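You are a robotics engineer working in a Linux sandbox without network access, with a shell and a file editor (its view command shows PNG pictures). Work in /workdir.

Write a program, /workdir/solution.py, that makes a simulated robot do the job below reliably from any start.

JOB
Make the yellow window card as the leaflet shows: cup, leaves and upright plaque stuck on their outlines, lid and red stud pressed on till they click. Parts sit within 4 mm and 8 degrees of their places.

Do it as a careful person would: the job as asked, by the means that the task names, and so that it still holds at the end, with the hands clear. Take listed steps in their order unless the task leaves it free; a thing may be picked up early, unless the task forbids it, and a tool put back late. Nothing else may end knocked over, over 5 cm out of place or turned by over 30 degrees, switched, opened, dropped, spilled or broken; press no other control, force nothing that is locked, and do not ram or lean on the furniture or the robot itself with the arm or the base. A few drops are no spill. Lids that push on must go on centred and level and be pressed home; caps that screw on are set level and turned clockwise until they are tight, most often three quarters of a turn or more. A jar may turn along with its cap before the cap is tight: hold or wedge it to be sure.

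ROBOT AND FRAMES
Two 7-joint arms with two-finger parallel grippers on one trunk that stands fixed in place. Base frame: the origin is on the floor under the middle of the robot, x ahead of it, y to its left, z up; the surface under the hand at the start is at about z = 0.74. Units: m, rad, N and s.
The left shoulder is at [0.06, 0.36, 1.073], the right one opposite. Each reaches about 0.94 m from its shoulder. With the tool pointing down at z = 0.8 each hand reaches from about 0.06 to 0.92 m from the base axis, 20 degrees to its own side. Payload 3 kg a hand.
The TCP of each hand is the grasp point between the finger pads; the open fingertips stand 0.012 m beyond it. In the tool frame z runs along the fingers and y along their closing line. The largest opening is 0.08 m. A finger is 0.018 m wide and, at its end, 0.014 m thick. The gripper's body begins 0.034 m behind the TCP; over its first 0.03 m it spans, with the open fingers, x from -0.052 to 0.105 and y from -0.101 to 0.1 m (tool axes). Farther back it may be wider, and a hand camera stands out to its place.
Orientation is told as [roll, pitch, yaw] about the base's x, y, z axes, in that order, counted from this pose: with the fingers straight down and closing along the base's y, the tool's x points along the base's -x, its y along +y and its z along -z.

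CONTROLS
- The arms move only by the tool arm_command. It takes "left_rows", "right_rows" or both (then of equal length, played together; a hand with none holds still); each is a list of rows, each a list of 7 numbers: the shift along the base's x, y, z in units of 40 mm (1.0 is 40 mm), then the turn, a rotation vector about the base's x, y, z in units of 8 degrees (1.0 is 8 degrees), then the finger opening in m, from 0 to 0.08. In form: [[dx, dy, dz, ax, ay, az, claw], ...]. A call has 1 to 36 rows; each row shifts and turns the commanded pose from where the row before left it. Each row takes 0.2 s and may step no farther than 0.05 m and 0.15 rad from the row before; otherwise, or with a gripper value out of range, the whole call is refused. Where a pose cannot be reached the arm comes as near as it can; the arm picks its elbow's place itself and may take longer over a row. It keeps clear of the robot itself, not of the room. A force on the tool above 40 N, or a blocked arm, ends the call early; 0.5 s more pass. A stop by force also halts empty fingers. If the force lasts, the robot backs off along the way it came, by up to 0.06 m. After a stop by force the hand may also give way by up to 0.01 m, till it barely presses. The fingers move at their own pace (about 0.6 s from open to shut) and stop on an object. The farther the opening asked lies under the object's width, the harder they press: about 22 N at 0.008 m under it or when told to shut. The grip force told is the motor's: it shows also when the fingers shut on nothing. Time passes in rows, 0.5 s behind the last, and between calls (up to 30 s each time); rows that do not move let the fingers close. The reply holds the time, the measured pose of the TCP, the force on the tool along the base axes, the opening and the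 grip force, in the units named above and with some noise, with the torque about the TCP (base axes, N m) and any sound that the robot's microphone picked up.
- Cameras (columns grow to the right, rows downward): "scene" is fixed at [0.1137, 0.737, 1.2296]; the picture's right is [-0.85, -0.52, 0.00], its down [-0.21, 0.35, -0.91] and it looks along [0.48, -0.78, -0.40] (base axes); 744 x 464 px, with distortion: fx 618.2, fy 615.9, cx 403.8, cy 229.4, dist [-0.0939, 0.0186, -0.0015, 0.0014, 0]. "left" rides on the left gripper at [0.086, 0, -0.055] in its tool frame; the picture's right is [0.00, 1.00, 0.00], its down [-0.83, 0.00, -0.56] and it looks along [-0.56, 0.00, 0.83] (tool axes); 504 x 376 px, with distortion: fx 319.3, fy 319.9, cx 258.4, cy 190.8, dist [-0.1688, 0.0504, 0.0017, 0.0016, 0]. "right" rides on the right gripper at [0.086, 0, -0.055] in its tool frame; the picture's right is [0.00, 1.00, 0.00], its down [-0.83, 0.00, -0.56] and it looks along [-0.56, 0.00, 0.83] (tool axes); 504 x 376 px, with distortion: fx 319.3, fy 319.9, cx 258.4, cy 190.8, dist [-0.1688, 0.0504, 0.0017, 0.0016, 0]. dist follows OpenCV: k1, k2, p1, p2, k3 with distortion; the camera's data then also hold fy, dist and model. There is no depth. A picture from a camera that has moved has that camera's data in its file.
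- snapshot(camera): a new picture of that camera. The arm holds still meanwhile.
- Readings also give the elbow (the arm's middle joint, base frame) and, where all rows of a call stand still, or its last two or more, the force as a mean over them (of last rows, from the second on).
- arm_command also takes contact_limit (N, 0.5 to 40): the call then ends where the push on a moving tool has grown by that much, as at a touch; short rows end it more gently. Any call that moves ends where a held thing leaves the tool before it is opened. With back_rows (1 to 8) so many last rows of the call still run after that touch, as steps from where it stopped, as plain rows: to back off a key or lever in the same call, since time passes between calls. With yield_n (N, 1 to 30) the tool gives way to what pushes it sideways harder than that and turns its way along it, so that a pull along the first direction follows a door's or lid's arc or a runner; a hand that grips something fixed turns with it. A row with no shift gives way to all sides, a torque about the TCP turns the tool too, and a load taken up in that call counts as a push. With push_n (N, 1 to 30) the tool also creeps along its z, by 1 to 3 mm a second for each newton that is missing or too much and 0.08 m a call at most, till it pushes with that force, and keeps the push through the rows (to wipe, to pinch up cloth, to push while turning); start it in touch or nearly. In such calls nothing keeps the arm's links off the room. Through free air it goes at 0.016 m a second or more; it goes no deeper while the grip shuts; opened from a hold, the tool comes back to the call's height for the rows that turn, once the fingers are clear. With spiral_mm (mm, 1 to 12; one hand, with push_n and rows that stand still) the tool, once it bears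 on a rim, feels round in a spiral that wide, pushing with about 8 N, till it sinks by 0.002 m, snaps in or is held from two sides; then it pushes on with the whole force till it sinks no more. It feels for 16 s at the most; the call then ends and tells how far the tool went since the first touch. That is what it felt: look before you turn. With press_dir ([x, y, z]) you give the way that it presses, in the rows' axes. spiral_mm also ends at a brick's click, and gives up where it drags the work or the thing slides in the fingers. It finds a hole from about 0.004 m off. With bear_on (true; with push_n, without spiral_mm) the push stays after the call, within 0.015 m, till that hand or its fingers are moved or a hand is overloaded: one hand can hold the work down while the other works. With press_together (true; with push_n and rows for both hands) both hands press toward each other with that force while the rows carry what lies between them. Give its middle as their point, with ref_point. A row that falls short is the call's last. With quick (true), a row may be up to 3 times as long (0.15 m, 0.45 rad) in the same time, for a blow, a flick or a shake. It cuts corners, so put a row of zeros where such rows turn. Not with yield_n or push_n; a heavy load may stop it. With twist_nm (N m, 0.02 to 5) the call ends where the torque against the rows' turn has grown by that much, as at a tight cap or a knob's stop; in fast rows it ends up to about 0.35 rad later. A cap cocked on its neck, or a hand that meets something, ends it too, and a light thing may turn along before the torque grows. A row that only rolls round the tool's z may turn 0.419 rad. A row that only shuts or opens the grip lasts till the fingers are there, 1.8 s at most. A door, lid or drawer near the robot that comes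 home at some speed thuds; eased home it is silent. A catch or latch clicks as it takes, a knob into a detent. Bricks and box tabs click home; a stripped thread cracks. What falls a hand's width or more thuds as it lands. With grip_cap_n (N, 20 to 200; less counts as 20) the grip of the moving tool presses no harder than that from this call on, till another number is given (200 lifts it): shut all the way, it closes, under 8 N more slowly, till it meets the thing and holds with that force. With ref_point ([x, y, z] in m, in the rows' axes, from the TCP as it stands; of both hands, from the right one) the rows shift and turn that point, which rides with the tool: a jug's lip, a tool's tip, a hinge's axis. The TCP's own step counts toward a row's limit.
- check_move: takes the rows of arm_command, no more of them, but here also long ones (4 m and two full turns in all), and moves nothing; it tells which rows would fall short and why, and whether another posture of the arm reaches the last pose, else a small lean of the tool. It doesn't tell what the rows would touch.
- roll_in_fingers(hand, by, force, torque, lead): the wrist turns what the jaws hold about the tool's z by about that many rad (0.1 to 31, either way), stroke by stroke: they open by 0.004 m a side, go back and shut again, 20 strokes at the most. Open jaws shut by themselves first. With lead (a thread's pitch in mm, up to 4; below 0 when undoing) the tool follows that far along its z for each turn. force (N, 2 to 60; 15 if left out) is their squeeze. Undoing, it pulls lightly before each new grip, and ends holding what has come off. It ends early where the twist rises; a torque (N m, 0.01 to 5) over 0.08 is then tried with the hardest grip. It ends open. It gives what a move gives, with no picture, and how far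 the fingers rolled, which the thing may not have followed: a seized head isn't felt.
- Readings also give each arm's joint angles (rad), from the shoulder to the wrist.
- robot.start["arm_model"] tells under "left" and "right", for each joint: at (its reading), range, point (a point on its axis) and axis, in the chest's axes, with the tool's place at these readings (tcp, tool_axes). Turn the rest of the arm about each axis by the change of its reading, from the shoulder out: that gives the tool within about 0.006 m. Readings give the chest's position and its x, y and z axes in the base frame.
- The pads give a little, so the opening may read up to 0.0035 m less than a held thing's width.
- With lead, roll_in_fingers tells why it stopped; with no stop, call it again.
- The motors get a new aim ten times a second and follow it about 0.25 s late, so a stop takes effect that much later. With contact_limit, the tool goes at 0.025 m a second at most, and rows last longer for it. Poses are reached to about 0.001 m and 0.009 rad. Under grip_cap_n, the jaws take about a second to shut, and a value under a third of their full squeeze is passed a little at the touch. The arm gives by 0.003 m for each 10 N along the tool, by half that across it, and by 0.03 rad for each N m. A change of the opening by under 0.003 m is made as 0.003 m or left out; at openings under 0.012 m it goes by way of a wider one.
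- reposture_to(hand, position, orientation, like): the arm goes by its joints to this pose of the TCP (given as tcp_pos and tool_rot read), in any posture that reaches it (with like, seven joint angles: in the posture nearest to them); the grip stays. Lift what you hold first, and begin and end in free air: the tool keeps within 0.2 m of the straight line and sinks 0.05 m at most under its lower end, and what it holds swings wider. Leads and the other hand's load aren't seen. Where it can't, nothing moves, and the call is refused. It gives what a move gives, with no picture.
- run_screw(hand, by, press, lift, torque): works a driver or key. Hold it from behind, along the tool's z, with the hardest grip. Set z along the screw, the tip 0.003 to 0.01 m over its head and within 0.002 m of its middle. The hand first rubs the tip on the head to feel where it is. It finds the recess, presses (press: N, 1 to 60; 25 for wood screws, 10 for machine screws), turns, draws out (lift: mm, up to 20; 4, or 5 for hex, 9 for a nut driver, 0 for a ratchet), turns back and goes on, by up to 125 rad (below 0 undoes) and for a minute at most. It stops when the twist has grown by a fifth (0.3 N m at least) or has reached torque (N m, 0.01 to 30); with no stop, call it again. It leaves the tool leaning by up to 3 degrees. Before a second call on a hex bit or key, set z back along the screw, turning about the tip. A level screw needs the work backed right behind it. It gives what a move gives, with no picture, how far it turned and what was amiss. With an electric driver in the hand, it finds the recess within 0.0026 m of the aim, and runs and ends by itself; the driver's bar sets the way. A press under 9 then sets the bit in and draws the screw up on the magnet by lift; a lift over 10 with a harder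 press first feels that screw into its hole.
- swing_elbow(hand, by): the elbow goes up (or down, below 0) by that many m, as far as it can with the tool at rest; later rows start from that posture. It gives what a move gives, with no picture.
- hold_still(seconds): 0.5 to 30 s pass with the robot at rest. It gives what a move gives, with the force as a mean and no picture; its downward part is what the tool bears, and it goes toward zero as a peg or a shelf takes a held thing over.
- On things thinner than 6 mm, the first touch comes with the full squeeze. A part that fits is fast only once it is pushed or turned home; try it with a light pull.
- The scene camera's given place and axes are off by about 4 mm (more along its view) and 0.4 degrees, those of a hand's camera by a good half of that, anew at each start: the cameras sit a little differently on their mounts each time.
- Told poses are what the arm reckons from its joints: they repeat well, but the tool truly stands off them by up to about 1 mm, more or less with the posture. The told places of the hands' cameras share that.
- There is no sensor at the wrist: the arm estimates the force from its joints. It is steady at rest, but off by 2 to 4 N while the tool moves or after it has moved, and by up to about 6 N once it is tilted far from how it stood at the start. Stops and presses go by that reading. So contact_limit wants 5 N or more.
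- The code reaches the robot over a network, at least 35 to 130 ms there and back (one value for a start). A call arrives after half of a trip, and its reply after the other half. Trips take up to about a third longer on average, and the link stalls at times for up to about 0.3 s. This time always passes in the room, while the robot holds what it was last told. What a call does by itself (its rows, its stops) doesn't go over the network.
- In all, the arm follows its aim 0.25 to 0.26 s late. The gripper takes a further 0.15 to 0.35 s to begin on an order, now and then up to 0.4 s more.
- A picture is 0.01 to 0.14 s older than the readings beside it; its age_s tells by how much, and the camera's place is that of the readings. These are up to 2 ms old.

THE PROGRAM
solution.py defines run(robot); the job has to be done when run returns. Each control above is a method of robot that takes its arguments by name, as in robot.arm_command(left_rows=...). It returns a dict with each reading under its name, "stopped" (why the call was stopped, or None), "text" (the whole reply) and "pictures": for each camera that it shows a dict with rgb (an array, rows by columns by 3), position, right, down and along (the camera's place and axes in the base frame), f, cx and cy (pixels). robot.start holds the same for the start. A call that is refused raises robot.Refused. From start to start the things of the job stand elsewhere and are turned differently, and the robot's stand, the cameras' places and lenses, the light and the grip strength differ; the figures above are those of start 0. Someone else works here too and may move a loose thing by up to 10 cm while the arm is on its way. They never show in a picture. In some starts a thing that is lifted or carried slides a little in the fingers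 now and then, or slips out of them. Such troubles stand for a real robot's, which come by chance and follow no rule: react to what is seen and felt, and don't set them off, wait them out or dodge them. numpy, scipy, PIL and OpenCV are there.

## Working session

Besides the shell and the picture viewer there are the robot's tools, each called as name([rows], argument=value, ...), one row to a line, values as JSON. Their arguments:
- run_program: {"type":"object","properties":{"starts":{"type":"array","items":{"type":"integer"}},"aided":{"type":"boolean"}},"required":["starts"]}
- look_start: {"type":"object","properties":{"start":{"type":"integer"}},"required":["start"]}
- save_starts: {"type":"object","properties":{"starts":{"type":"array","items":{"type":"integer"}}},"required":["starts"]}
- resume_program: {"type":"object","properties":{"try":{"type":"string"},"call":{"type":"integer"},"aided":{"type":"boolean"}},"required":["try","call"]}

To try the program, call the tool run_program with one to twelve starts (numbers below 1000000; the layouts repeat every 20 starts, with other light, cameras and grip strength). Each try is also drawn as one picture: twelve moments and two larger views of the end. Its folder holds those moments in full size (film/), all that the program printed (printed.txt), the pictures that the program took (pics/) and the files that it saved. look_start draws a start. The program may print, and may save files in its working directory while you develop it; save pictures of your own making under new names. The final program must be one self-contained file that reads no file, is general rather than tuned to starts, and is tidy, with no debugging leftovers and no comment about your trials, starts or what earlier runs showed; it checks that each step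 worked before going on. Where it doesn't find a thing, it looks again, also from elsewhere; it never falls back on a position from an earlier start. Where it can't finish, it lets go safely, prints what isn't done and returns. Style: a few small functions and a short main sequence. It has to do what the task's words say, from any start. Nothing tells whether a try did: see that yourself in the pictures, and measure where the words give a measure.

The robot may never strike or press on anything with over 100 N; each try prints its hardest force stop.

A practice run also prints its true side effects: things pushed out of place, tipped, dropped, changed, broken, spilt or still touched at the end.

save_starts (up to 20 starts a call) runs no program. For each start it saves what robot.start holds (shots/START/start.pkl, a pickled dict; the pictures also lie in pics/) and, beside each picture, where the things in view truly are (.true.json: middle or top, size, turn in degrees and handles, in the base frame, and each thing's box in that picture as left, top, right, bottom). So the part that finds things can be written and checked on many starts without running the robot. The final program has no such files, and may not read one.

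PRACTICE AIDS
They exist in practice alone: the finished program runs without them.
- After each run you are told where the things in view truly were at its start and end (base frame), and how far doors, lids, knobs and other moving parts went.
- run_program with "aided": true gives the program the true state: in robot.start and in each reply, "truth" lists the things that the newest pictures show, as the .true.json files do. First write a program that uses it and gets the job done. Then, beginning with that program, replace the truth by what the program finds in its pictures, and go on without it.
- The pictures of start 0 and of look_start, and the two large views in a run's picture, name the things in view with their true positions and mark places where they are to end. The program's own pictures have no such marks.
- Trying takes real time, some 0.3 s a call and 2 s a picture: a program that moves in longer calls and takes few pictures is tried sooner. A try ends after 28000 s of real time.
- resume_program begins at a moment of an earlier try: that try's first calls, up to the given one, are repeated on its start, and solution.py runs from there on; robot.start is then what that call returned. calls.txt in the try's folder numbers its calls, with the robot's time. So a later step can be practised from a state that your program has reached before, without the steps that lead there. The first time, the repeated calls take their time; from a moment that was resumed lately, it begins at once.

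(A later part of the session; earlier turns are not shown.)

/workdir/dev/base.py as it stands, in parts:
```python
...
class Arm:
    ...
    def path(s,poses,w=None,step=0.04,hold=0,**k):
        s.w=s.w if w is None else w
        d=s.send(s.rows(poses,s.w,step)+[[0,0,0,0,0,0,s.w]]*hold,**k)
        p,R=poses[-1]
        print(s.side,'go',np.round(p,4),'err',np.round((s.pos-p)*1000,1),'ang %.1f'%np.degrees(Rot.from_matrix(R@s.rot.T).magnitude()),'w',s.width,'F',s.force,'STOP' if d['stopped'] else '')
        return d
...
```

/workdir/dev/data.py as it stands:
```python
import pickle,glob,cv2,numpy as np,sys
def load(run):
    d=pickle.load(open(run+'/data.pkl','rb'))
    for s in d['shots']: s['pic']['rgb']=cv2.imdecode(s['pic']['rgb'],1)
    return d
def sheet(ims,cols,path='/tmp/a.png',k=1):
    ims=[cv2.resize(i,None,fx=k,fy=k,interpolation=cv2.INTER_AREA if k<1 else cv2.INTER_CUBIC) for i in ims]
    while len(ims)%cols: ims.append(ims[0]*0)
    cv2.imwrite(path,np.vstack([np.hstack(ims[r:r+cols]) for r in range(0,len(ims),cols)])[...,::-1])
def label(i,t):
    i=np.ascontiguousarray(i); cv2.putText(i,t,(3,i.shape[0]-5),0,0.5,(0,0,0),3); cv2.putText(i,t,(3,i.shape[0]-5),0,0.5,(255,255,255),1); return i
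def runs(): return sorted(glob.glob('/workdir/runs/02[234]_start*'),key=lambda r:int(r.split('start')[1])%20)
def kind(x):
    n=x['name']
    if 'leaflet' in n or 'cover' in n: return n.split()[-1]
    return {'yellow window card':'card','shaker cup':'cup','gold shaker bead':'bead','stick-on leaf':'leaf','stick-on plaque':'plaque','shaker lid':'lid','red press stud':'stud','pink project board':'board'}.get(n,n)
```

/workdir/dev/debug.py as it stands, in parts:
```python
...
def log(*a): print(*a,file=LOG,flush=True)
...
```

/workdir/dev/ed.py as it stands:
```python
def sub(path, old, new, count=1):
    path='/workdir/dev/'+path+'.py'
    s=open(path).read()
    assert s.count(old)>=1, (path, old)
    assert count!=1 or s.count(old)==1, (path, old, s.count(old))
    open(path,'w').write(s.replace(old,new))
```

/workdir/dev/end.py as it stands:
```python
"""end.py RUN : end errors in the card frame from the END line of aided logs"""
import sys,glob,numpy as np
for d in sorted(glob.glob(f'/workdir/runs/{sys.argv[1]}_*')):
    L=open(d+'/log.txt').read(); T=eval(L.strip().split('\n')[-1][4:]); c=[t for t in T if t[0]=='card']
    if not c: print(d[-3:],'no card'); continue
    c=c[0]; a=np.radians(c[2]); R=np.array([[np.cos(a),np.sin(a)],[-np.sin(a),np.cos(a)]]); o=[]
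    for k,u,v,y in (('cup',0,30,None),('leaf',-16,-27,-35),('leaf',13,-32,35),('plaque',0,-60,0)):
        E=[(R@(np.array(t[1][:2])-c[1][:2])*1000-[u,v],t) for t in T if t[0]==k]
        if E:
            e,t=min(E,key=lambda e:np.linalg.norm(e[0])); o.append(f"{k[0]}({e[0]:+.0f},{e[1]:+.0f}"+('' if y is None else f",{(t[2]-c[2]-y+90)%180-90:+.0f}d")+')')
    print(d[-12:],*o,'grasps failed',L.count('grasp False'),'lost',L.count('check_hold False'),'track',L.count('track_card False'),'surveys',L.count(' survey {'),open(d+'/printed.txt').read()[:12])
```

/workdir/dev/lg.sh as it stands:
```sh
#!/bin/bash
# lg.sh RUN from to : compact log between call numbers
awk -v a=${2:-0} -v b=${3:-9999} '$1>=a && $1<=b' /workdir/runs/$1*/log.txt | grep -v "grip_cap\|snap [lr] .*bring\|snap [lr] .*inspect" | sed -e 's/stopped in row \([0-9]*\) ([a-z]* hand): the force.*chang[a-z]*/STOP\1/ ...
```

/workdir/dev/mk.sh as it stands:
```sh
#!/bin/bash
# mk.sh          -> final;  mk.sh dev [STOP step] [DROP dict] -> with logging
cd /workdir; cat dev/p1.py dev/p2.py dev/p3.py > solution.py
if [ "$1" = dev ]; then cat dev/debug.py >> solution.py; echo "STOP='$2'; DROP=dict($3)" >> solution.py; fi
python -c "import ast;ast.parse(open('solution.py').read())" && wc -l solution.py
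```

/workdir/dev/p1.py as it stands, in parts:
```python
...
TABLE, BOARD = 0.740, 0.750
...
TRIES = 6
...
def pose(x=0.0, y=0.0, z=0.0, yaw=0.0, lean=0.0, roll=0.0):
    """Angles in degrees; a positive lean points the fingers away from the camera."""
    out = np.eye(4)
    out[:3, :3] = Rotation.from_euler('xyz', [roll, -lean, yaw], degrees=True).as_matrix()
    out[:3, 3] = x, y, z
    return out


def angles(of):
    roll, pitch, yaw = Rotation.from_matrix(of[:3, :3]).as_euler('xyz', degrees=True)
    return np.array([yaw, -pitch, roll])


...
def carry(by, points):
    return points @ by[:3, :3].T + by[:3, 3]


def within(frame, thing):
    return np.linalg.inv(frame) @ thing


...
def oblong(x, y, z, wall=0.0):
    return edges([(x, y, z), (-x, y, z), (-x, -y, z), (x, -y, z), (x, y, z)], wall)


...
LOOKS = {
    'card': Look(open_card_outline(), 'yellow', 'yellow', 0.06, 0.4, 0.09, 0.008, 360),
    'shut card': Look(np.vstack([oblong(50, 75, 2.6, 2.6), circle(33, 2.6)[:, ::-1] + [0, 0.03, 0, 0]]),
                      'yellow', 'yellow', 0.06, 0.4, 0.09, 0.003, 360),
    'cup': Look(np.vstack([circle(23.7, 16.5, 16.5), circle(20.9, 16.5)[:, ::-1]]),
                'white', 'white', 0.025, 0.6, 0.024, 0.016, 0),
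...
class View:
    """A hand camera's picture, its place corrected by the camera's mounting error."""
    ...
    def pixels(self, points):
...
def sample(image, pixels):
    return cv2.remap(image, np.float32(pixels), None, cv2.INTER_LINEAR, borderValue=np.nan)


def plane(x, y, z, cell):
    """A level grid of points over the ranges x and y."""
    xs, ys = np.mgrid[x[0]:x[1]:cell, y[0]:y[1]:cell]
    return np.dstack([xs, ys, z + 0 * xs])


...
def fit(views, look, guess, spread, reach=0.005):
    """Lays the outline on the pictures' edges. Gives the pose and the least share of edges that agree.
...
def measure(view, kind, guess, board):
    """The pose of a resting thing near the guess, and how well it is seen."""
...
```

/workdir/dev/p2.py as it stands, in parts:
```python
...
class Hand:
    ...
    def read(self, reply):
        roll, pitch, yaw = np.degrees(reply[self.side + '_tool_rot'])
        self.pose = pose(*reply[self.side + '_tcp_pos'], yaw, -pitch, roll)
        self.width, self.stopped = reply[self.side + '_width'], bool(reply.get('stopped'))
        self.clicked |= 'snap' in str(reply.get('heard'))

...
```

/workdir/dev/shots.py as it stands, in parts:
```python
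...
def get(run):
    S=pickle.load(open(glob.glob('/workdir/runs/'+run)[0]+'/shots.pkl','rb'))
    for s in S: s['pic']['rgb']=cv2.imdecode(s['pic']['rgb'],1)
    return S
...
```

```bash
cd /workdir && python dev/end.py 052; tail -1 runs/052_start328/log.txt | cut -c1-900; dev/lg.sh 052_start328 | grep -n "step\|inspect bead\|False\|DROP" | cut -c1-220
```

```text
052_start320 c(+1,+1) l(-1,-0,+0d) l(+0,-0,+1d) p(-0,-1,+1d) grasps failed 1 lost 0 track 0 surveys 2 The card is 
052_start321 c(-1,+0) l(-1,+1,+0d) l(-0,+1,+0d) p(-0,-1,+0d) grasps failed 0 lost 0 track 0 surveys 1 The card is 
052_start322 c(-1,+0) l(+0,-0,+1d) l(+1,+0,+0d) p(+1,-1,+0d) grasps failed 1 lost 0 track 0 surveys 1 The card is 
052_start323 c(-0,+1) l(-0,+1,+0d) l(-1,+1,+1d) p(-1,-1,+0d) grasps failed 0 lost 0 track 0 surveys 1 The card is 
052_start324 c(+0,+0) l(-1,+1,+0d) l(-0,+1,+0d) p(-0,-2,+0d) grasps failed 0 lost 0 track 0 surveys 1 The card is 
052_start325 c(+1,-0) l(-0,+1,+0d) l(+0,-0,+0d) p(-0,-2,+0d) grasps failed 0 lost 0 track 0 surveys 1 The card is 
052_start326 c(-1,-1) l(-1,+0,+0d) l(-1,-0,+0d) p(-0,-2,+0d) grasps failed 1 lost 0 track 0 surveys 1 The card is 
052_start327 c(+0,-1) l(-1,+2,+1d) l(+1,+2,+1d) p(+1,-1,+1d) grasps failed 1 lost 0 track 0 surveys 1 The card is 
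052_start328 c(+0,+0) l(+0,-0,+0d) l(+2,+1,+0d) p(-0,-2,+0d) grasps failed 1 lost 1 track 0 surveys 2 The card is 
052_start329 c(+1,+0) l(+1,-0,+0d) l(+1,-0,+0d) p(+1,-2,+0d) grasps failed 0 lost 0 track 0 surveys 1 The card is 
052_start330 c(-0,+0) l(-0,+0,+0d) l(-2,-0,-1d) p(-0,-2,+0d) grasps failed 1 lost 0 track 0 surveys 1 The card is 
052_start331 c(-1,+1) l(-1,+1,+0d) l(-1,+0,+0d) p(-1,-1,+0d) grasps failed 0 lost 0 track 0 surveys 1 The card is 
END [('card', [0.624, -0.032, 0.754], -90.0, 0), ('cup', [0.654, -0.032, 0.759], -29.0, 0), ('bead', [0.666, -0.034, 0.759], -122.0, 0), ('bead', [0.652, -0.021, 0.759], 153.0, 0), ('bead', [0.647, -0.041, 0.759], 37.0, 0), ('leaf', [0.593, -0.047, 0.756], 125.0, 0), ('leaf', [0.597, -0.016, 0.756], -125.0, 0), ('plaque', [0.562, -0.032, 0.756], -90.0, 0), ('lid', [0.654, -0.031, 0.766], -3.0, 0), ('stud', [0.604, -0.069, 0.758], -133.0, 0)]
1:0 === step cup
22:38 === step beads
27:50 grasp False left bead [645.9 89.8 750.0][0 0 0] grip [ 0. -0.  0.] 
38:71 inspect bead 0.62 [-12.0 -2.0 0][0 0 0]Terr[0.7 0.2 0.7] yaw50.0
49:92 inspect bead 0.62 [-12.0 -2.0 0][0 0 0]Terr[1.5 0.7 0.7] yaw50.0 [8.0 -6.0 0][0 0 0]Terr[2.0 -0.8 0.8] yaw-66.0
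60:113 inspect bead 0.55 [-12.0 -2.0 0][0 0 0]Terr[1.4 0.7 0.7] yaw50.0 [1.0 11.0 0][0 0 0]Terr[1.8 1.1 0.8] yaw134.0 [9.0 -7.0 0][0 0 0]Terr[1.2 0.5 0.9] yaw-66.0
61:113 === step lid
81:147 === step fold
100:185 === step stud
113:207 === step first leaf
129:235 === step second leaf
145:262 === step plaque
151:274 check_hold False None [1.0, 0.38, 1.0] [0 0 -12.5][0 0 0] 
```

View /workdir/runs/052_start328/film.png

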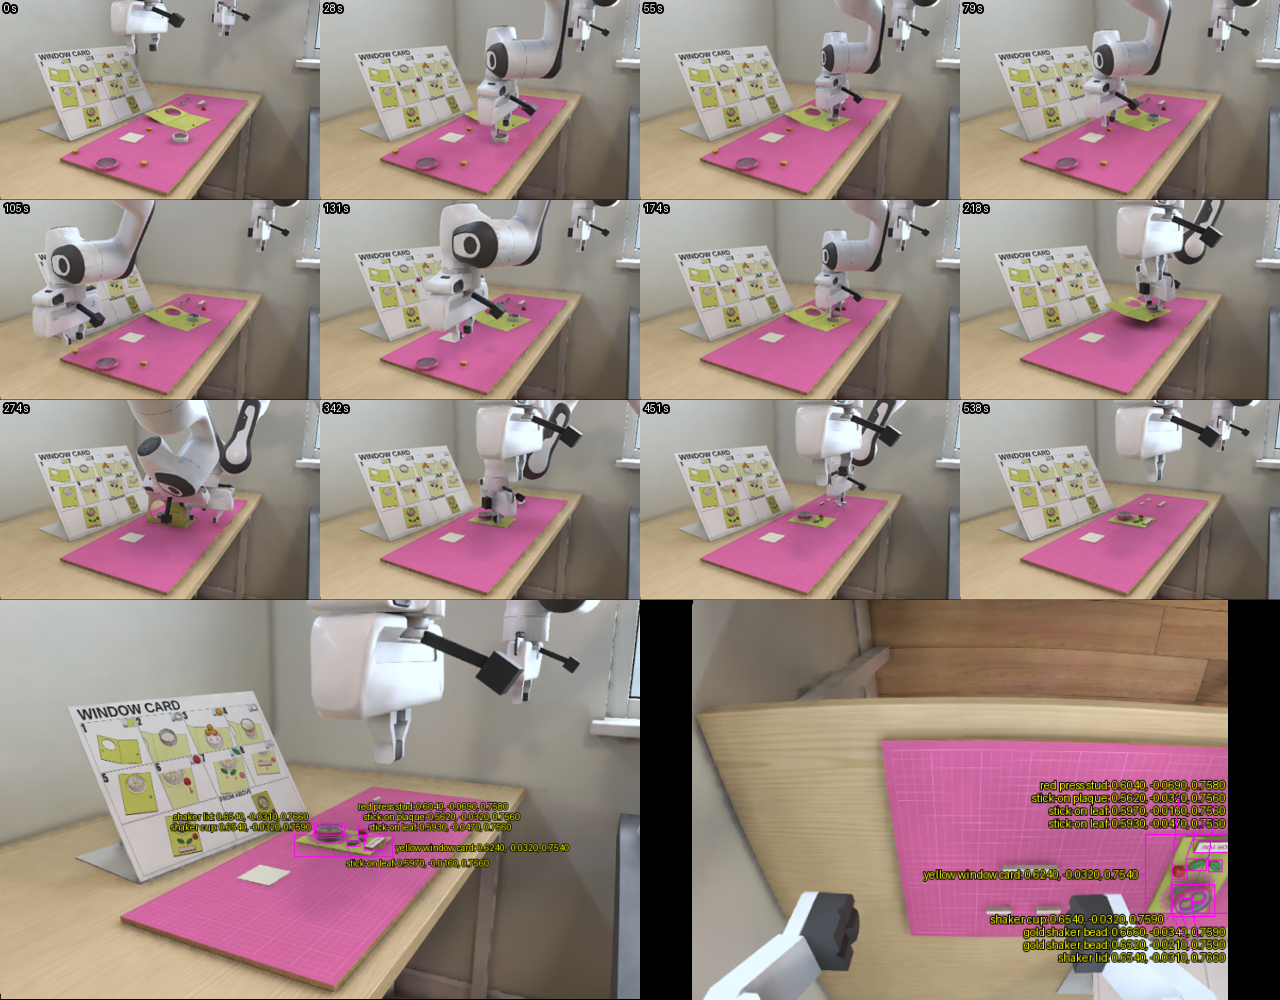

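```bash
cd /workdir && for s in 320 324 325 326 329; do echo == $s; awk '/step plaque/{f=1} f' runs/052_start$s/log.txt | grep "grasp\|check_hold\|track_card\|inspect plaque" | cut -c1-170; done
```

```text
== 320
287   snap r pick/grasp
291 grasp True right plaque [599.8 -270.1 758.3][-0.0 0.0 0.0] grip [ 0. -0.  0.] 
293 check_hold True plaque [0.98, 0.98, 0.06] [0.4 0.2 -13.4][0.2 0.8 -0.0] Terr[0.8 0.5 -0.3] yaw-89.0 tilt1
293 track_card True 0.59 [623.2 -35.4 751.6][-89.6 0.4 -0.1] Terr[-0.8 0.6 1.6] yaw-89.0 tilt0
295 check_hold True plaque [1.0, 0.98, 0.12] [0.9 0.0 -13.3][0.0 1.0 -0.1] Terr[0.4 -0.1 -0.7] yaw-90.0 tilt1
295 track_card True 0.33 [623.1 -35.7 751.6][-89.6 0.2 -0.0] Terr[-0.9 0.3 1.6] yaw-89.0 tilt0
303 track_card True 0.73 [622.9 -36.2 751.8][-89.6 0.3 -0.2] Terr[-1.1 -0.2 1.8] yaw-89.0 tilt0
303 inspect plaque 1.0 [-1.6 0.0 -0.1][0.3 0.2 0.3]Terr[-0.7 -0.7 0.9] yaw-89.0 tilt0
310 track_card True 0.69 [623.6 -35.8 751.8][-89.6 0.3 -0.2] Terr[-0.4 0.2 1.8] yaw-90.0 tilt0
310 inspect plaque 1.0 [-1.4 0.0 -0.1][0.3 0.2 0.3]Terr[-0.9 -0.2 1.0] yaw-89.0 tilt0
== 324
256   snap r pick/grasp
260 grasp True right plaque [649.8 -270.1 758.7][0.1 -0.0 0.0] grip [ 0. -0.  0.] 
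262 check_hold True plaque [0.98, 0.88, 0.06] [0.6 -0.3 -12.5][-0.2 0.8 -0.0] Terr[0.6 0.2 0.7] yaw-90.0 tilt1
262 track_card True 0.6 [627.2 -33.8 752.7][-90.1 0.5 0.0] Terr[-0.8 0.3 2.7] yaw-90.0 tilt0
264 check_hold True plaque [1.0, 0.96, 0.08] [0.9 -0.3 -12.6][-0.2 0.8 -0.0] Terr[0.5 -0.2 0.9] yaw-90.0 tilt1
264 track_card True 0.33 [627.3 -33.7 752.5][-90.0 0.2 0.1] Terr[-0.7 0.3 2.5] yaw-90.0 tilt0
272 track_card True 0.73 [627.1 -33.8 752.8][-90.0 0.3 -0.1] Terr[-0.8 0.2 2.8] yaw-90.0 tilt0
272 inspect plaque 1.0 [-2.0 -0.1 -0.2][0.6 -0.1 0.3]Terr[-0.8 -0.9 1.7] yaw-90.0 tilt0
279 track_card True 0.68 [628.0 -33.0 752.8][-90.1 0.3 -0.1] Terr[-1.0 -0.0 2.8] yaw-90.0 tilt0
279 inspect plaque 1.0 [-2.0 -0.1 -0.2][0.6 -0.0 0.3]Terr[-1.0 -0.1 1.8] yaw-90.0 tilt0
== 325
273   snap r pick/grasp
277 grasp True right plaque [699.8 -170.4 758.8][-0.1 0.0 0.0] grip [ 0. -0.  0.] 
279 check_hold True plaque [0.96, 0.96, 0.14] [0.8 -0.2 -13.3][-0.1 1.3 -0.1] Terr[0.1 -0.3 0.2] yaw-89.0 tilt1
279 track_card True 0.59 [623.2 -33.9 752.5][-89.2 0.3 0.1] Terr[-0.8 0.1 2.5] yaw-89.0 tilt0
281 check_hold True plaque [1.0, 1.0, 0.1] [1.0 -0.2 -13.6][-0.1 1.5 -0.2] Terr[1.0 -0.6 0.5] yaw-89.0 tilt1
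281 track_card True 0.37 [623.2 -34.2 752.3][-89.2 0.1 0.1] Terr[-0.8 -0.2 2.3] yaw-89.0 tilt0
289 track_card True 0.74 [623.7 -33.8 752.9][-89.2 0.2 0.0] Terr[-0.3 0.2 2.9] yaw-89.0 tilt0
289 inspect plaque 1.0 [-2.1 -0.8 -0.2][0.4 -0.1 0.2]Terr[-0.4 -0.4 1.8] yaw-89.0 tilt0
296 track_card True 0.68 [624.1 -33.4 752.9][-89.4 0.2 0.0] Terr[-0.9 -0.4 2.9] yaw-89.0 tilt0
296 inspect plaque 1.0 [-2.3 -0.8 -0.2][0.4 -0.1 0.2]Terr[-1.1 -0.9 1.8] yaw-89.0 tilt0
== 326
270   snap r pick/grasp
274 grasp True right plaque [698.4 -319.7 759.5][-0.1 0.0 0.0] grip [ 0. -0.  0.] 
276 check_hold True plaque [0.96, 0.94, 0.14] [0.7 -0.0 -13.5][-0.2 1.3 0.1] Terr[-0.3 -0.1 0.8] yaw-89.0 tilt0
276 track_card True 0.59 [625.7 -42.4 752.2][-89.4 0.4 -0.1] Terr[-1.3 -0.3 2.2] yaw-89.0 tilt0
278 check_hold True plaque [1.0, 1.0, 0.12] [1.1 0.0 -13.6][-0.2 1.5 -0.0] Terr[0.3 0.1 -0.5] yaw-89.0 tilt1
278 track_card True 0.37 [625.9 -42.3 751.9][-89.4 0.1 -0.0] Terr[-1.1 -0.3 1.9] yaw-89.0 tilt0
286 track_card True 0.74 [626.0 -42.4 752.5][-89.4 0.2 -0.2] Terr[-1.0 -0.3 2.5] yaw-89.0 tilt0
286 inspect plaque 1.0 [-1.7 -0.0 -0.1][0.5 0.2 0.2]Terr[-0.7 -0.1 1.6] yaw-89.0 tilt0
293 track_card True 0.66 [626.8 -41.8 752.5][-89.4 0.2 -0.1] Terr[-1.2 0.2 2.5] yaw-89.0 tilt0
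293 inspect plaque 1.0 [-1.7 -0.3 -0.1][0.6 0.2 0.2]Terr[-0.8 0.2 1.6] yaw-89.0 tilt0
== 329
271   snap r pick/grasp
275 grasp True right plaque [598.6 -220.2 759.8][-0.1 0.0 0.0] grip [ 0. -0.  0.] 
277 check_hold True plaque [0.92, 0.96, 0.3] [0.7 -0.1 -13.5][0.5 1.9 0.0] Terr[-0.3 -0.5 1.0] yaw-89.0 tilt1
277 track_card True 0.6 [626.2 -32.3 752.3][-89.9 0.3 -0.1] Terr[-0.7 -0.3 2.3] yaw-90.0 tilt0
279 check_hold True plaque [1.0, 1.0, 0.1] [1.6 -0.2 -14.0][0.4 1.8 -0.1] Terr[0.4 -0.8 -0.1] yaw-90.0 tilt2
279 track_card True 0.35 [626.3 -32.4 752.1][-89.9 0.1 -0.1] Terr[-0.7 -0.4 2.1] yaw-90.0 tilt0
287 track_card True 0.73 [627.0 -32.1 752.7][-89.8 0.3 -0.2] Terr[-1.0 -0.1 2.7] yaw-90.0 tilt0
287 inspect plaque 1.0 [-2.2 -0.4 -0.0][-0.3 0.3 0.3]Terr[-1.2 -0.6 2.0] yaw-90.0 tilt0
294 track_card True 0.69 [628.2 -31.4 752.6][-90.0 0.2 -0.3] Terr[-0.8 -0.4 2.6] yaw-90.0 tilt0
294 inspect plaque 1.0 [-2.2 -0.4 -0.0][-0.2 0.4 0.3]Terr[-1.0 0.1 2.0] yaw-90.0 tilt0
```

```bash
cd /workdir && cat > /tmp/st.py <<'E'
import glob,re,sys,numpy as np,collections
R=collections.defaultdict(list)
for d in sorted(sum((glob.glob(f'runs/{a}_*') for a in sys.argv[1:]),[])):
    step=None; first=True
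    for l in open(d+'/log.txt'):
        if '=== step' in l: step=l.split('step ')[1].strip(); first=True
        m=re.search(r'inspect (\w+) [\d.]+ \[([-\d. ]+)\]\[([-\d. ]+)\]',l)
        if m and first and m[1]!='bead':
            R[step,m[1]].append([*map(float,m[2].split())][:2]+[(float(m[3].split()[0])+90)%180-90]); first=False
for k,v in R.items():
    v=np.array(v); g=np.hypot(v[:,0],v[:,1]); print(k,len(v),'mean',v.mean(0).round(2),'sd',v.std(0).round(2),'>2.3:',(g>2.3).sum(),'max',g.max().round(1))
E
python /tmp/st.py 039 052; cat dev/reg.py | head -30; cat dev/shots.py
```

```text
('cup', 'cup') 24 mean [ 0.03 -0.12  2.83] sd [ 0.45  0.6  54.13] >2.3: 0 max 1.6
('lid', 'lid') 23 mean [-0.37  0.16  9.49] sd [ 0.84  1.04 50.42] >2.3: 0 max 2.2
('fold', 'lid') 23 mean [-0.45 -0.1  23.28] sd [ 0.82  0.88 84.56] >2.3: 1 max 2.6
('stud', 'stud') 23 mean [-0.83 -0.1  34.78] sd [8.000e-02 8.000e-02 8.233e+01] >2.3: 0 max 1.0
('first leaf', 'leaf') 23 mean [-0.31 -0.07  0.04] sd [0.57 0.47 0.3 ] >2.3: 0 max 1.7
('second leaf', 'leaf') 22 mean [ 0.1   0.14 -0.48] sd [0.95 0.36 0.33] >2.3: 0 max 2.1
('plaque', 'plaque') 22 mean [-1.51 -0.3   0.37] sd [1.72 0.38 0.24] >2.3: 5 max 6.2
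"""reg.py 'run glob' kinds [python to exec after p1] : misses / false finds on stored shots"""
import sys,glob,pickle,os; sys.path.insert(0,'/workdir/dev')
from shots import get
from multiprocessing import Pool
exec(open('/workdir/dev/p1.py').read()); cv2.setNumThreads(1)
if len(sys.argv)>3: exec(sys.argv[3])
np.set_printoptions(precision=1,suppress=True,linewidth=200)
NAMES={'cup':'shaker cup','bead':'gold shaker bead','leaf':'stick-on leaf','plaque':'stick-on plaque','lid':'shaker lid','stud':'red press stud'}
def job(d):
    out=[]
    for s in get(d.split('/')[-1]):
        if s['who'][-1] not in('survey','pick','grasp') or s['board'] is None: continue
        v=View(s['pic'],s['mount']); T=s['truth']; cup=[pose(*x['centre']) for x in T if x['name'] in ('shaker cup','shaker lid')]
        for k in sys.argv[2].split(','):
            tr=[pose(*x['centre'][:2],x['centre'][2]-x['size'][2]/2) for x in T if x['name']==NAMES[k]]
            F=find([v],k,s['board']); tag=f"{d[-12:].replace('_start','/')}:{s['n']}"
            for t in tr:
                if (k=='bead' or k=='cup') and len([c for c in cup if 0<gap(c,t)<.02])>0: continue
                f=nearest(F,t,.012); px=v.pixels(t[:3,3]); mid=abs(px[0]-252)<40 and np.linalg.norm(t[:2,3]-s['pose'][:2,3])<.03
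                if f is None and v.shows(t): out.append((k,'MISS target' if mid and s['who'][-1]!='survey' else 'miss',tag))
                elif f is not None: out.append((k,'near' if mid and s['who'][-1]=='grasp' else 'ok',(f-t)[:3,3]*1000))
            for f in F:
                if nearest(tr,f,.012) is None and nearest(cup,f,.028) is None: out.append((k,'FALSE',tag+str(f[:3,3].round(2).tolist()).replace(' ','')))
    return out
R={}
for o in Pool(os.cpu_count()).map(job,sorted(glob.glob('/workdir/runs/'+sys.argv[1]))):
    for k,w,x in o: R.setdefault((k,w),[]).append(x)
for (k,w),x in sorted(R.items()):
    print(k,w,len(x),*( (np.mean(x,0),np.std(x,0),np.abs(x).max(0)) if w in('ok','near') else x[::max(1,len(x)//6)][:7]))
import sys,glob,pickle,cv2,numpy as np; sys.path.insert(0,'/workdir/dev')
from data import sheet,label
def get(run):
    S=pickle.load(open(glob.glob('/workdir/runs/'+run)[0]+'/shots.pkl','rb'))
    for s in S: s['pic']['rgb']=cv2.imdecode(s['pic']['rgb'],1)
    return S
if __name__=='__main__':
    S=get(sys.argv[1]); ns=[int(a) for a in sys.argv[4:]]
    sheet([label(np.ascontiguousarray(s['pic']['rgb'][::-1,::-1]),f"{s['n']} {s['who'][-1]}") for s in S if s['n'] in ns or not ns],int(sys.argv[2]),k=float(sys.argv[3]))
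```

```bash
cd /workdir && cat > /tmp/b.py <<'E'
import sys,glob; sys.path.insert(0,'/workdir/dev')
from shots import get
exec(open('/workdir/dev/p1.py').read())
np.set_printoptions(precision=2,suppress=True,linewidth=200)
NAMES={'cup':'shaker cup','leaf':'stick-on leaf','plaque':'stick-on plaque','lid':'shaker lid','stud':'red press stud'}
R={}
for d in sorted(glob.glob('/workdir/runs/052*')+glob.glob('/workdir/runs/039*')):
    S=get(d.split('/')[-1])
    for a,s in zip(S,S[1:]):
        if s['who'][-1]!='bring' or a['who'][-1]!='bring' or s['kind'] not in NAMES or a['kind']!=s['kind']: continue
        k=s['kind']; v=View(s['pic'],s['mount']); T=s['truth']; H=s['pose']
        c=[x for x in T if x['name']=='yellow window card']; t=[x for x in T if x['name']==NAMES[k]]
        if not c or not t: continue
        t=min(t,key=lambda x:np.linalg.norm(x['centre']-H[:3,3])); c=c[0]
        def err(p,x,z): return (H[:3,:3].T@(carry(p,np.array([0,0,z]))-x['centre']))[:2]*1000
        sp=(2,1,1.5,4 if LOOKS[k].period else .1,4,1)
        o=dict(prior=err(H@a['held'],t,t['size'][2]/2),first=err(H@s['held'],t,t['size'][2]/2),
          second=err(fit([v],LOOKS[k],H@s['held'],sp,.004)[0],t,t['size'][2]/2),
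          fresh=err(fit([v],LOOKS[k],H@a['held'],sp,.004)[0],t,t['size'][2]/2),
          fresh_nolean=err(fit([v],LOOKS[k],H@a['held'],(2,1,.5,sp[3],1,1),.004)[0],t,t['size'][2]/2),
          card=err(measure(v,s['card_kind'],s['card'],s['board'])[0],c,0))
        g=pose(*s['card'][:2,3],BOARD,angles(s['card'])[0])
        o['cardpin']=err(fit([v],LOOKS[s['card_kind']],g,(10,10,1,5,.5,.5),.012)[0],c,0)
        o['cardpin2']=err(fit([v],LOOKS[s['card_kind']],g,(10,10,.1,5,.1,.1),.012)[0],c,0)
        for n,e in o.items(): R.setdefault((k,n),[]).append(e)
        for n in ('second','fresh','prior'):
            for m in ('card','cardpin2'): R.setdefault((k,n+'-'+m),[]).append(o[n]-o[m])
for k,v in sorted(R.items(),key=lambda x:x[0][0]): 
    if k[0] in('plaque','leaf','lid') or '-' in k[1]: print(k,len(v),np.median(v,0),np.std(v,0))
E
python /tmp/b.py
```

```text
('cup', 'second-card') 24 [ 0.19 -0.03] [0.8  0.47]
('cup', 'second-cardpin2') 24 [-0.43  0.46] [0.91 0.71]
('cup', 'fresh-card') 24 [ 0.2  -0.04] [0.75 0.47]
('cup', 'fresh-cardpin2') 24 [-0.41  0.44] [0.89 0.71]
('cup', 'prior-card') 24 [ 0.43 -0.08] [0.69 0.53]
('cup', 'prior-cardpin2') 24 [-0.45  0.34] [1.   0.74]
('leaf', 'prior') 46 [-0.77  0.12] [1.25 1.54]
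('leaf', 'first') 46 [-0.66  0.1 ] [1.25 1.66]
('leaf', 'second') 46 [-0.71  0.01] [1.22 1.65]
('leaf', 'fresh') 46 [-0.7   0.03] [1.19 1.6 ]
('leaf', 'fresh_nolean') 46 [-0.77  0.03] [1.25 1.59]
('leaf', 'card') 46 [-0.61  0.18] [0.91 0.61]
('leaf', 'cardpin') 46 [-0.49  0.2 ] [0.91 0.61]
('leaf', 'cardpin2') 46 [-0.42  0.23] [0.89 0.61]
('leaf', 'second-card') 46 [-0.4  -0.16] [1.39 1.56]
('leaf', 'second-cardpin2') 46 [-0.51 -0.18] [1.38 1.56]
('leaf', 'fresh-card') 46 [-0.39 -0.15] [1.37 1.52]
('leaf', 'fresh-cardpin2') 46 [-0.48 -0.2 ] [1.35 1.53]
('leaf', 'prior-card') 46 [-0.43 -0.12] [1.46 1.58]
('leaf', 'prior-cardpin2') 46 [-0.5  -0.15] [1.46 1.58]
('lid', 'prior') 25 [ 0.1  -0.09] [0.57 0.44]
('lid', 'first') 25 [-0.02 -0.1 ] [0.45 0.43]
('lid', 'second') 25 [-0.33 -0.04] [0.42 0.44]
('lid', 'fresh') 25 [-0.2  -0.01] [0.39 0.43]
('lid', 'fresh_nolean') 25 [ 0.26 -0.03] [0.56 0.44]
('lid', 'card') 25 [-0.28  0.29] [0.67 0.5 ]
('lid', 'cardpin') 25 [-0.02 -0.14] [0.89 0.72]
('lid', 'cardpin2') 25 [ 0.43 -0.42] [0.91 0.96]
('lid', 'second-card') 25 [ 0.15 -0.05] [0.72 0.39]
('lid', 'second-cardpin2') 25 [-0.5   0.48] [1.15 0.82]
('lid', 'fresh-card') 25 [ 0.28 -0.05] [0.7 0.4]
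('lid', 'fresh-cardpin2') 25 [-0.43  0.47] [1.14 0.83]
('lid', 'prior-card') 25 [ 0.64 -0.12] [0.84 0.48]
('lid', 'prior-cardpin2') 25 [-0.18  0.23] [1.27 0.93]
('plaque', 'prior') 26 [-0.39  0.1 ] [0.46 0.49]
('plaque', 'first') 26 [ 0.17 -0.02] [0.48 0.53]
('plaque', 'second') 26 [ 0.49 -0.09] [0.41 0.52]
('plaque', 'fresh') 26 [ 0.22 -0.11] [0.53 0.47]
('plaque', 'fresh_nolean') 26 [-0.61 -0.08] [0.81 0.58]
('plaque', 'card') 26 [-0.92  0.11] [0.82 0.6 ]
('plaque', 'cardpin') 26 [-0.82 -0.07] [1.05 0.68]
('plaque', 'cardpin2') 26 [ 0.68 -0.38] [0.84 1.24]
('plaque', 'second-card') 26 [ 1.43 -0.26] [0.88 0.43]
('plaque', 'second-cardpin2') 26 [-0.06  0.63] [0.82 1.21]
('plaque', 'fresh-card') 26 [ 1.23 -0.21] [0.9  0.44]
('plaque', 'fresh-cardpin2') 26 [-0.35  0.6 ] [0.89 1.21]
('plaque', 'prior-card') 26 [ 0.7  -0.13] [0.88 0.51]
('plaque', 'prior-cardpin2') 26 [-0.97  0.57] [0.88 1.24]
('stud', 'second-card') 23 [1.2  0.05] [0.78 0.39]
('stud', 'second-cardpin2') 23 [-0.66 -0.83] [0.82 0.52]
('stud', 'fresh-card') 23 [ 1.19 -0.1 ] [0.55 0.43]
('stud', 'fresh-cardpin2') 23 [-0.08 -0.96] [0.61 0.57]
('stud', 'prior-card') 23 [ 0.87 -0.11] [0.75 0.89]
('stud', 'prior-cardpin2') 23 [-0.43 -1.23] [0.87 0.94]
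```

```bash
cd /workdir && cat > /tmp/c.py <<'E'
import sys,glob; sys.path.insert(0,'/workdir/dev')
from shots import get
exec(open('/workdir/dev/p1.py').read())
ims={'a':[],'b':[]}
for d in sorted(glob.glob('/workdir/runs/052*')):
    S=get(d.split('/')[-1])
    ins=[s for s in S if s['who'][-1]=='inspect' and s['card_kind']=='shut card']
    for key,s in (('a',ins[2]),('b',ins[-1])):
        v=View(s['pic'],s['mount']); c,sh=measure(v,'shut card',s['card'],s['board'])
        g=plane((-.06,.06),(-.085,.01),.0026 if key=='a' else .0076,.0002); im=sample(np.float32(s['pic']['rgb']),v.pixels(carry(c,g)))
        ims[key].append(im/np.nanmedian(im,(0,1))*[170,180,80])
out=[]
for k in 'ab':
    m=np.nan_to_num(np.nanmedian(ims[k],0)).clip(0,255).astype(np.uint8).copy()
    def px(u,v): return (int(round((v+.085)/.0002)),int(round((u+.06)/.0002)))
    for u,v in ((0,-.06),(-.016,-.027),(.013,-.032),(.028,-.052),(-.028,-.052),(.028,-.068),(-.028,-.068),(.05,-.075),(-.05,-.075)): cv2.drawMarker(m,px(u,v),(255,0,0),cv2.MARKER_CROSS,9)
    out.append(m)
cv2.imwrite('/tmp/a.png',np.hstack(out)[...,::-1])
E
python /tmp/c.py 2>&1 | grep -v Warn
```

```text
  m=np.nan_to_num(np.nanmedian(ims[k],0)).clip(0,255).astype(np.uint8).copy()
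```

View /tmp/a.png

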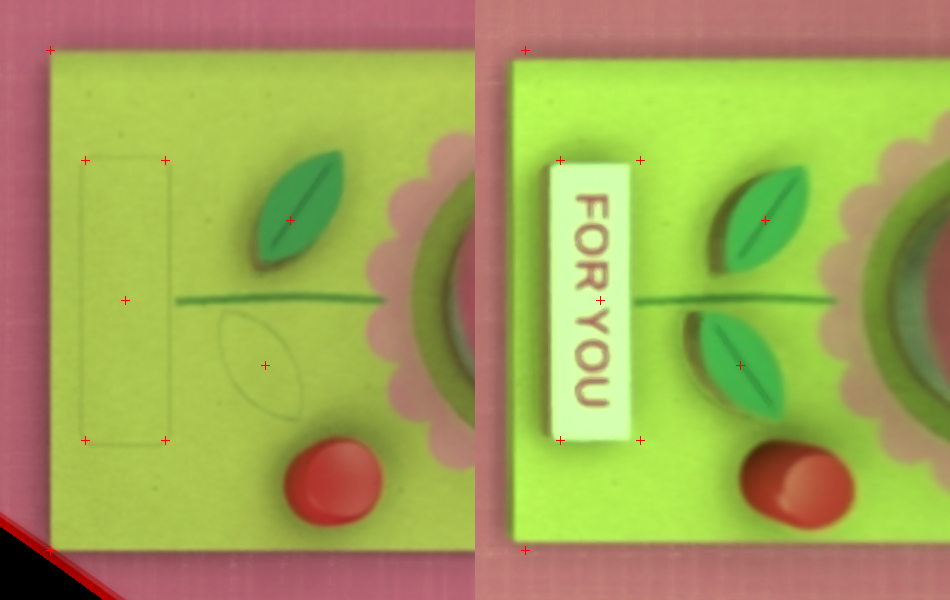

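```bash
cd /workdir && cat > /tmp/c.py <<'E'
import sys,glob,warnings; sys.path.insert(0,'/workdir/dev'); warnings.simplefilter('ignore')
from shots import get
exec(open('/workdir/dev/p1.py').read())
ims={'a':[],'b':[]}
for d in sorted(glob.glob('/workdir/runs/052*')):
    S=get(d.split('/')[-1])
    ins=[s for s in S if s['who'][-1]=='inspect' and s['card_kind']=='shut card']
    br=[s for s in S if s['who'][-1]=='bring' and s['kind']=='leaf']
    for key,s in (('a',ins[0]),('b',br[0])):
        v=View(s['pic'],s['mount']); c,sh=measure(v,'shut card',s['card'],s['board'])
        g=plane((-.06,.06),(-.085,.01),.0026,.0002); im=sample(np.float32(s['pic']['rgb']),v.pixels(carry(c,g)))
        ims[key].append(im/np.nanmedian(im[400:450,50:200],(0,1))*[170,180,80])
out=[]
for k in 'ab':
    m=np.nan_to_num(np.nanmedian(ims[k],0)).clip(0,255).astype(np.uint8).copy()
    def px(u,v): return (int(round((v+.085)/.0002)),int(round((u+.06)/.0002)))
    for p in (pose(-0.016, -0.027, 0.0026, yaw=-35), pose(0.013, -0.032, 0.0026, yaw=35)):
        for x in (-.0135,0,.0135): cv2.drawMarker(m,px(*carry(p,np.array([x,0,0]))[:2]),(255,0,0),cv2.MARKER_CROSS,7)
    for u,v in ((.05,-.075),(-.05,-.075),(0,-.06)): cv2.drawMarker(m,px(u,v),(255,0,0),cv2.MARKER_CROSS,9)
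    out.append(m)
cv2.imwrite('/tmp/a.png',np.hstack(out)[...,::-1])
E
python /tmp/c.py
```

```text
(no output)
```

View /tmp/a.png

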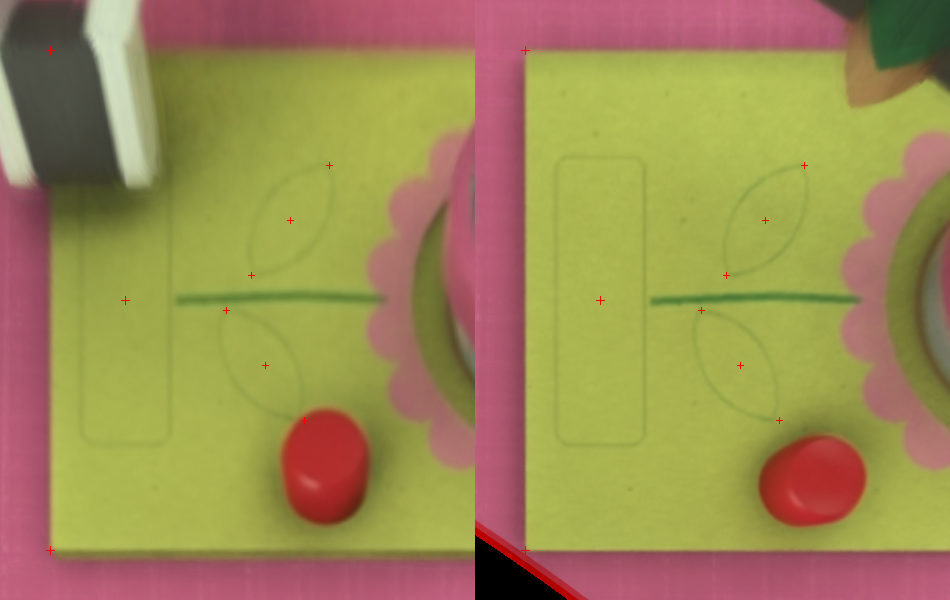

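```bash
cd /workdir && cat > /tmp/b.py <<'E'
import sys,glob; sys.path.insert(0,'/workdir/dev')
from shots import get
exec(open('/workdir/dev/p1.py').read())
np.set_printoptions(precision=2,suppress=True,linewidth=200)
R={}
for d in sorted(glob.glob('/workdir/runs/052*')+glob.glob('/workdir/runs/039*')):
    S=get(d.split('/')[-1])
    for g,a,s in zip(S,S[1:],S[2:]):
        if s['who'][-1]!='bring' or a['who'][-1]!='bring' or s['kind']!='plaque' or a['kind']!=s['kind'] or g['who'][-1]!='grasp': continue
        k=s['kind']; v=View(s['pic'],s['mount']); va=View(a['pic'],a['mount']); vg=View(g['pic'],g['mount']); T=s['truth']; H=s['pose']
        t=[x for x in T if 'plaque' in x['name']][0]; tg=[x for x in g['truth'] if 'plaque' in x['name']][0]
        def err(p,x): return (H[:3,:3].T@(carry(p,np.array([0,0,.0025]))-x['centre']))*1000
        for w in (8,7.9,7.8):
            L=LOOKS[k]._replace(outline=oblong(w,27.9,5)); sp=(2,1,1.5,4,4,1)
            h=within(a['pose'],fit([va],L,a['pose']@a['held'],sp,.004)[0])
            R.setdefault((w,'held'),[]).append(err(fit([v],L,H@h,sp,.004)[0],t))
            R.setdefault((w,'grasp'),[]).append(err(fit([vg],L,pose(*tg['centre'][:2],tg['centre'][2]-.0025,tg['yaw']+90),(8,8,6,10,.1,.1))[0],tg))
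for k,v in R.items(): print(k,len(v),np.median(v,0),np.std(v,0))
E
python /tmp/b.py
```

```text
(8, 'held') 26 [ 0.49 -0.09  0.31] [0.41 0.52 0.57]
(8, 'grasp') 26 [-0.19 -0.01  0.41] [0.54 0.5  0.56]
(7.9, 'held') 26 [ 0.48 -0.09  0.35] [0.4  0.51 0.59]
(7.9, 'grasp') 26 [-0.39  0.01  0.58] [0.57 0.51 0.58]
(7.8, 'held') 26 [ 0.45 -0.09  0.39] [0.41 0.51 0.6 ]
(7.8, 'grasp') 26 [-0.51  0.02  0.69] [0.6  0.51 0.59]
```

```bash
cd /workdir && cat dev/ed.py && python - <<'E'
import sys; sys.path.insert(0,'dev')
from ed import sub
sub('p2',"pose(0.013, -0.032, 0.0026, yaw=35)","pose(0.013, -0.033, 0.0026, yaw=35)")
sub('p3',"np.linspace(0.0023, 0.0035, TRIES)","np.linspace(0.0027, 0.0032, TRIES)")
E
sed -i "s/('leaf',13,-32,35)/('leaf',13,-33,35)/" dev/end.py; dev/mk.sh dev
```

```text
def sub(path, old, new, count=1):
    path='/workdir/dev/'+path+'.py'
    s=open(path).read()
    assert s.count(old)>=1, (path, old)
    assert count!=1 or s.count(old)==1, (path, old, s.count(old))
    open(path,'w').write(s.replace(old,new))
1240 solution.py
```

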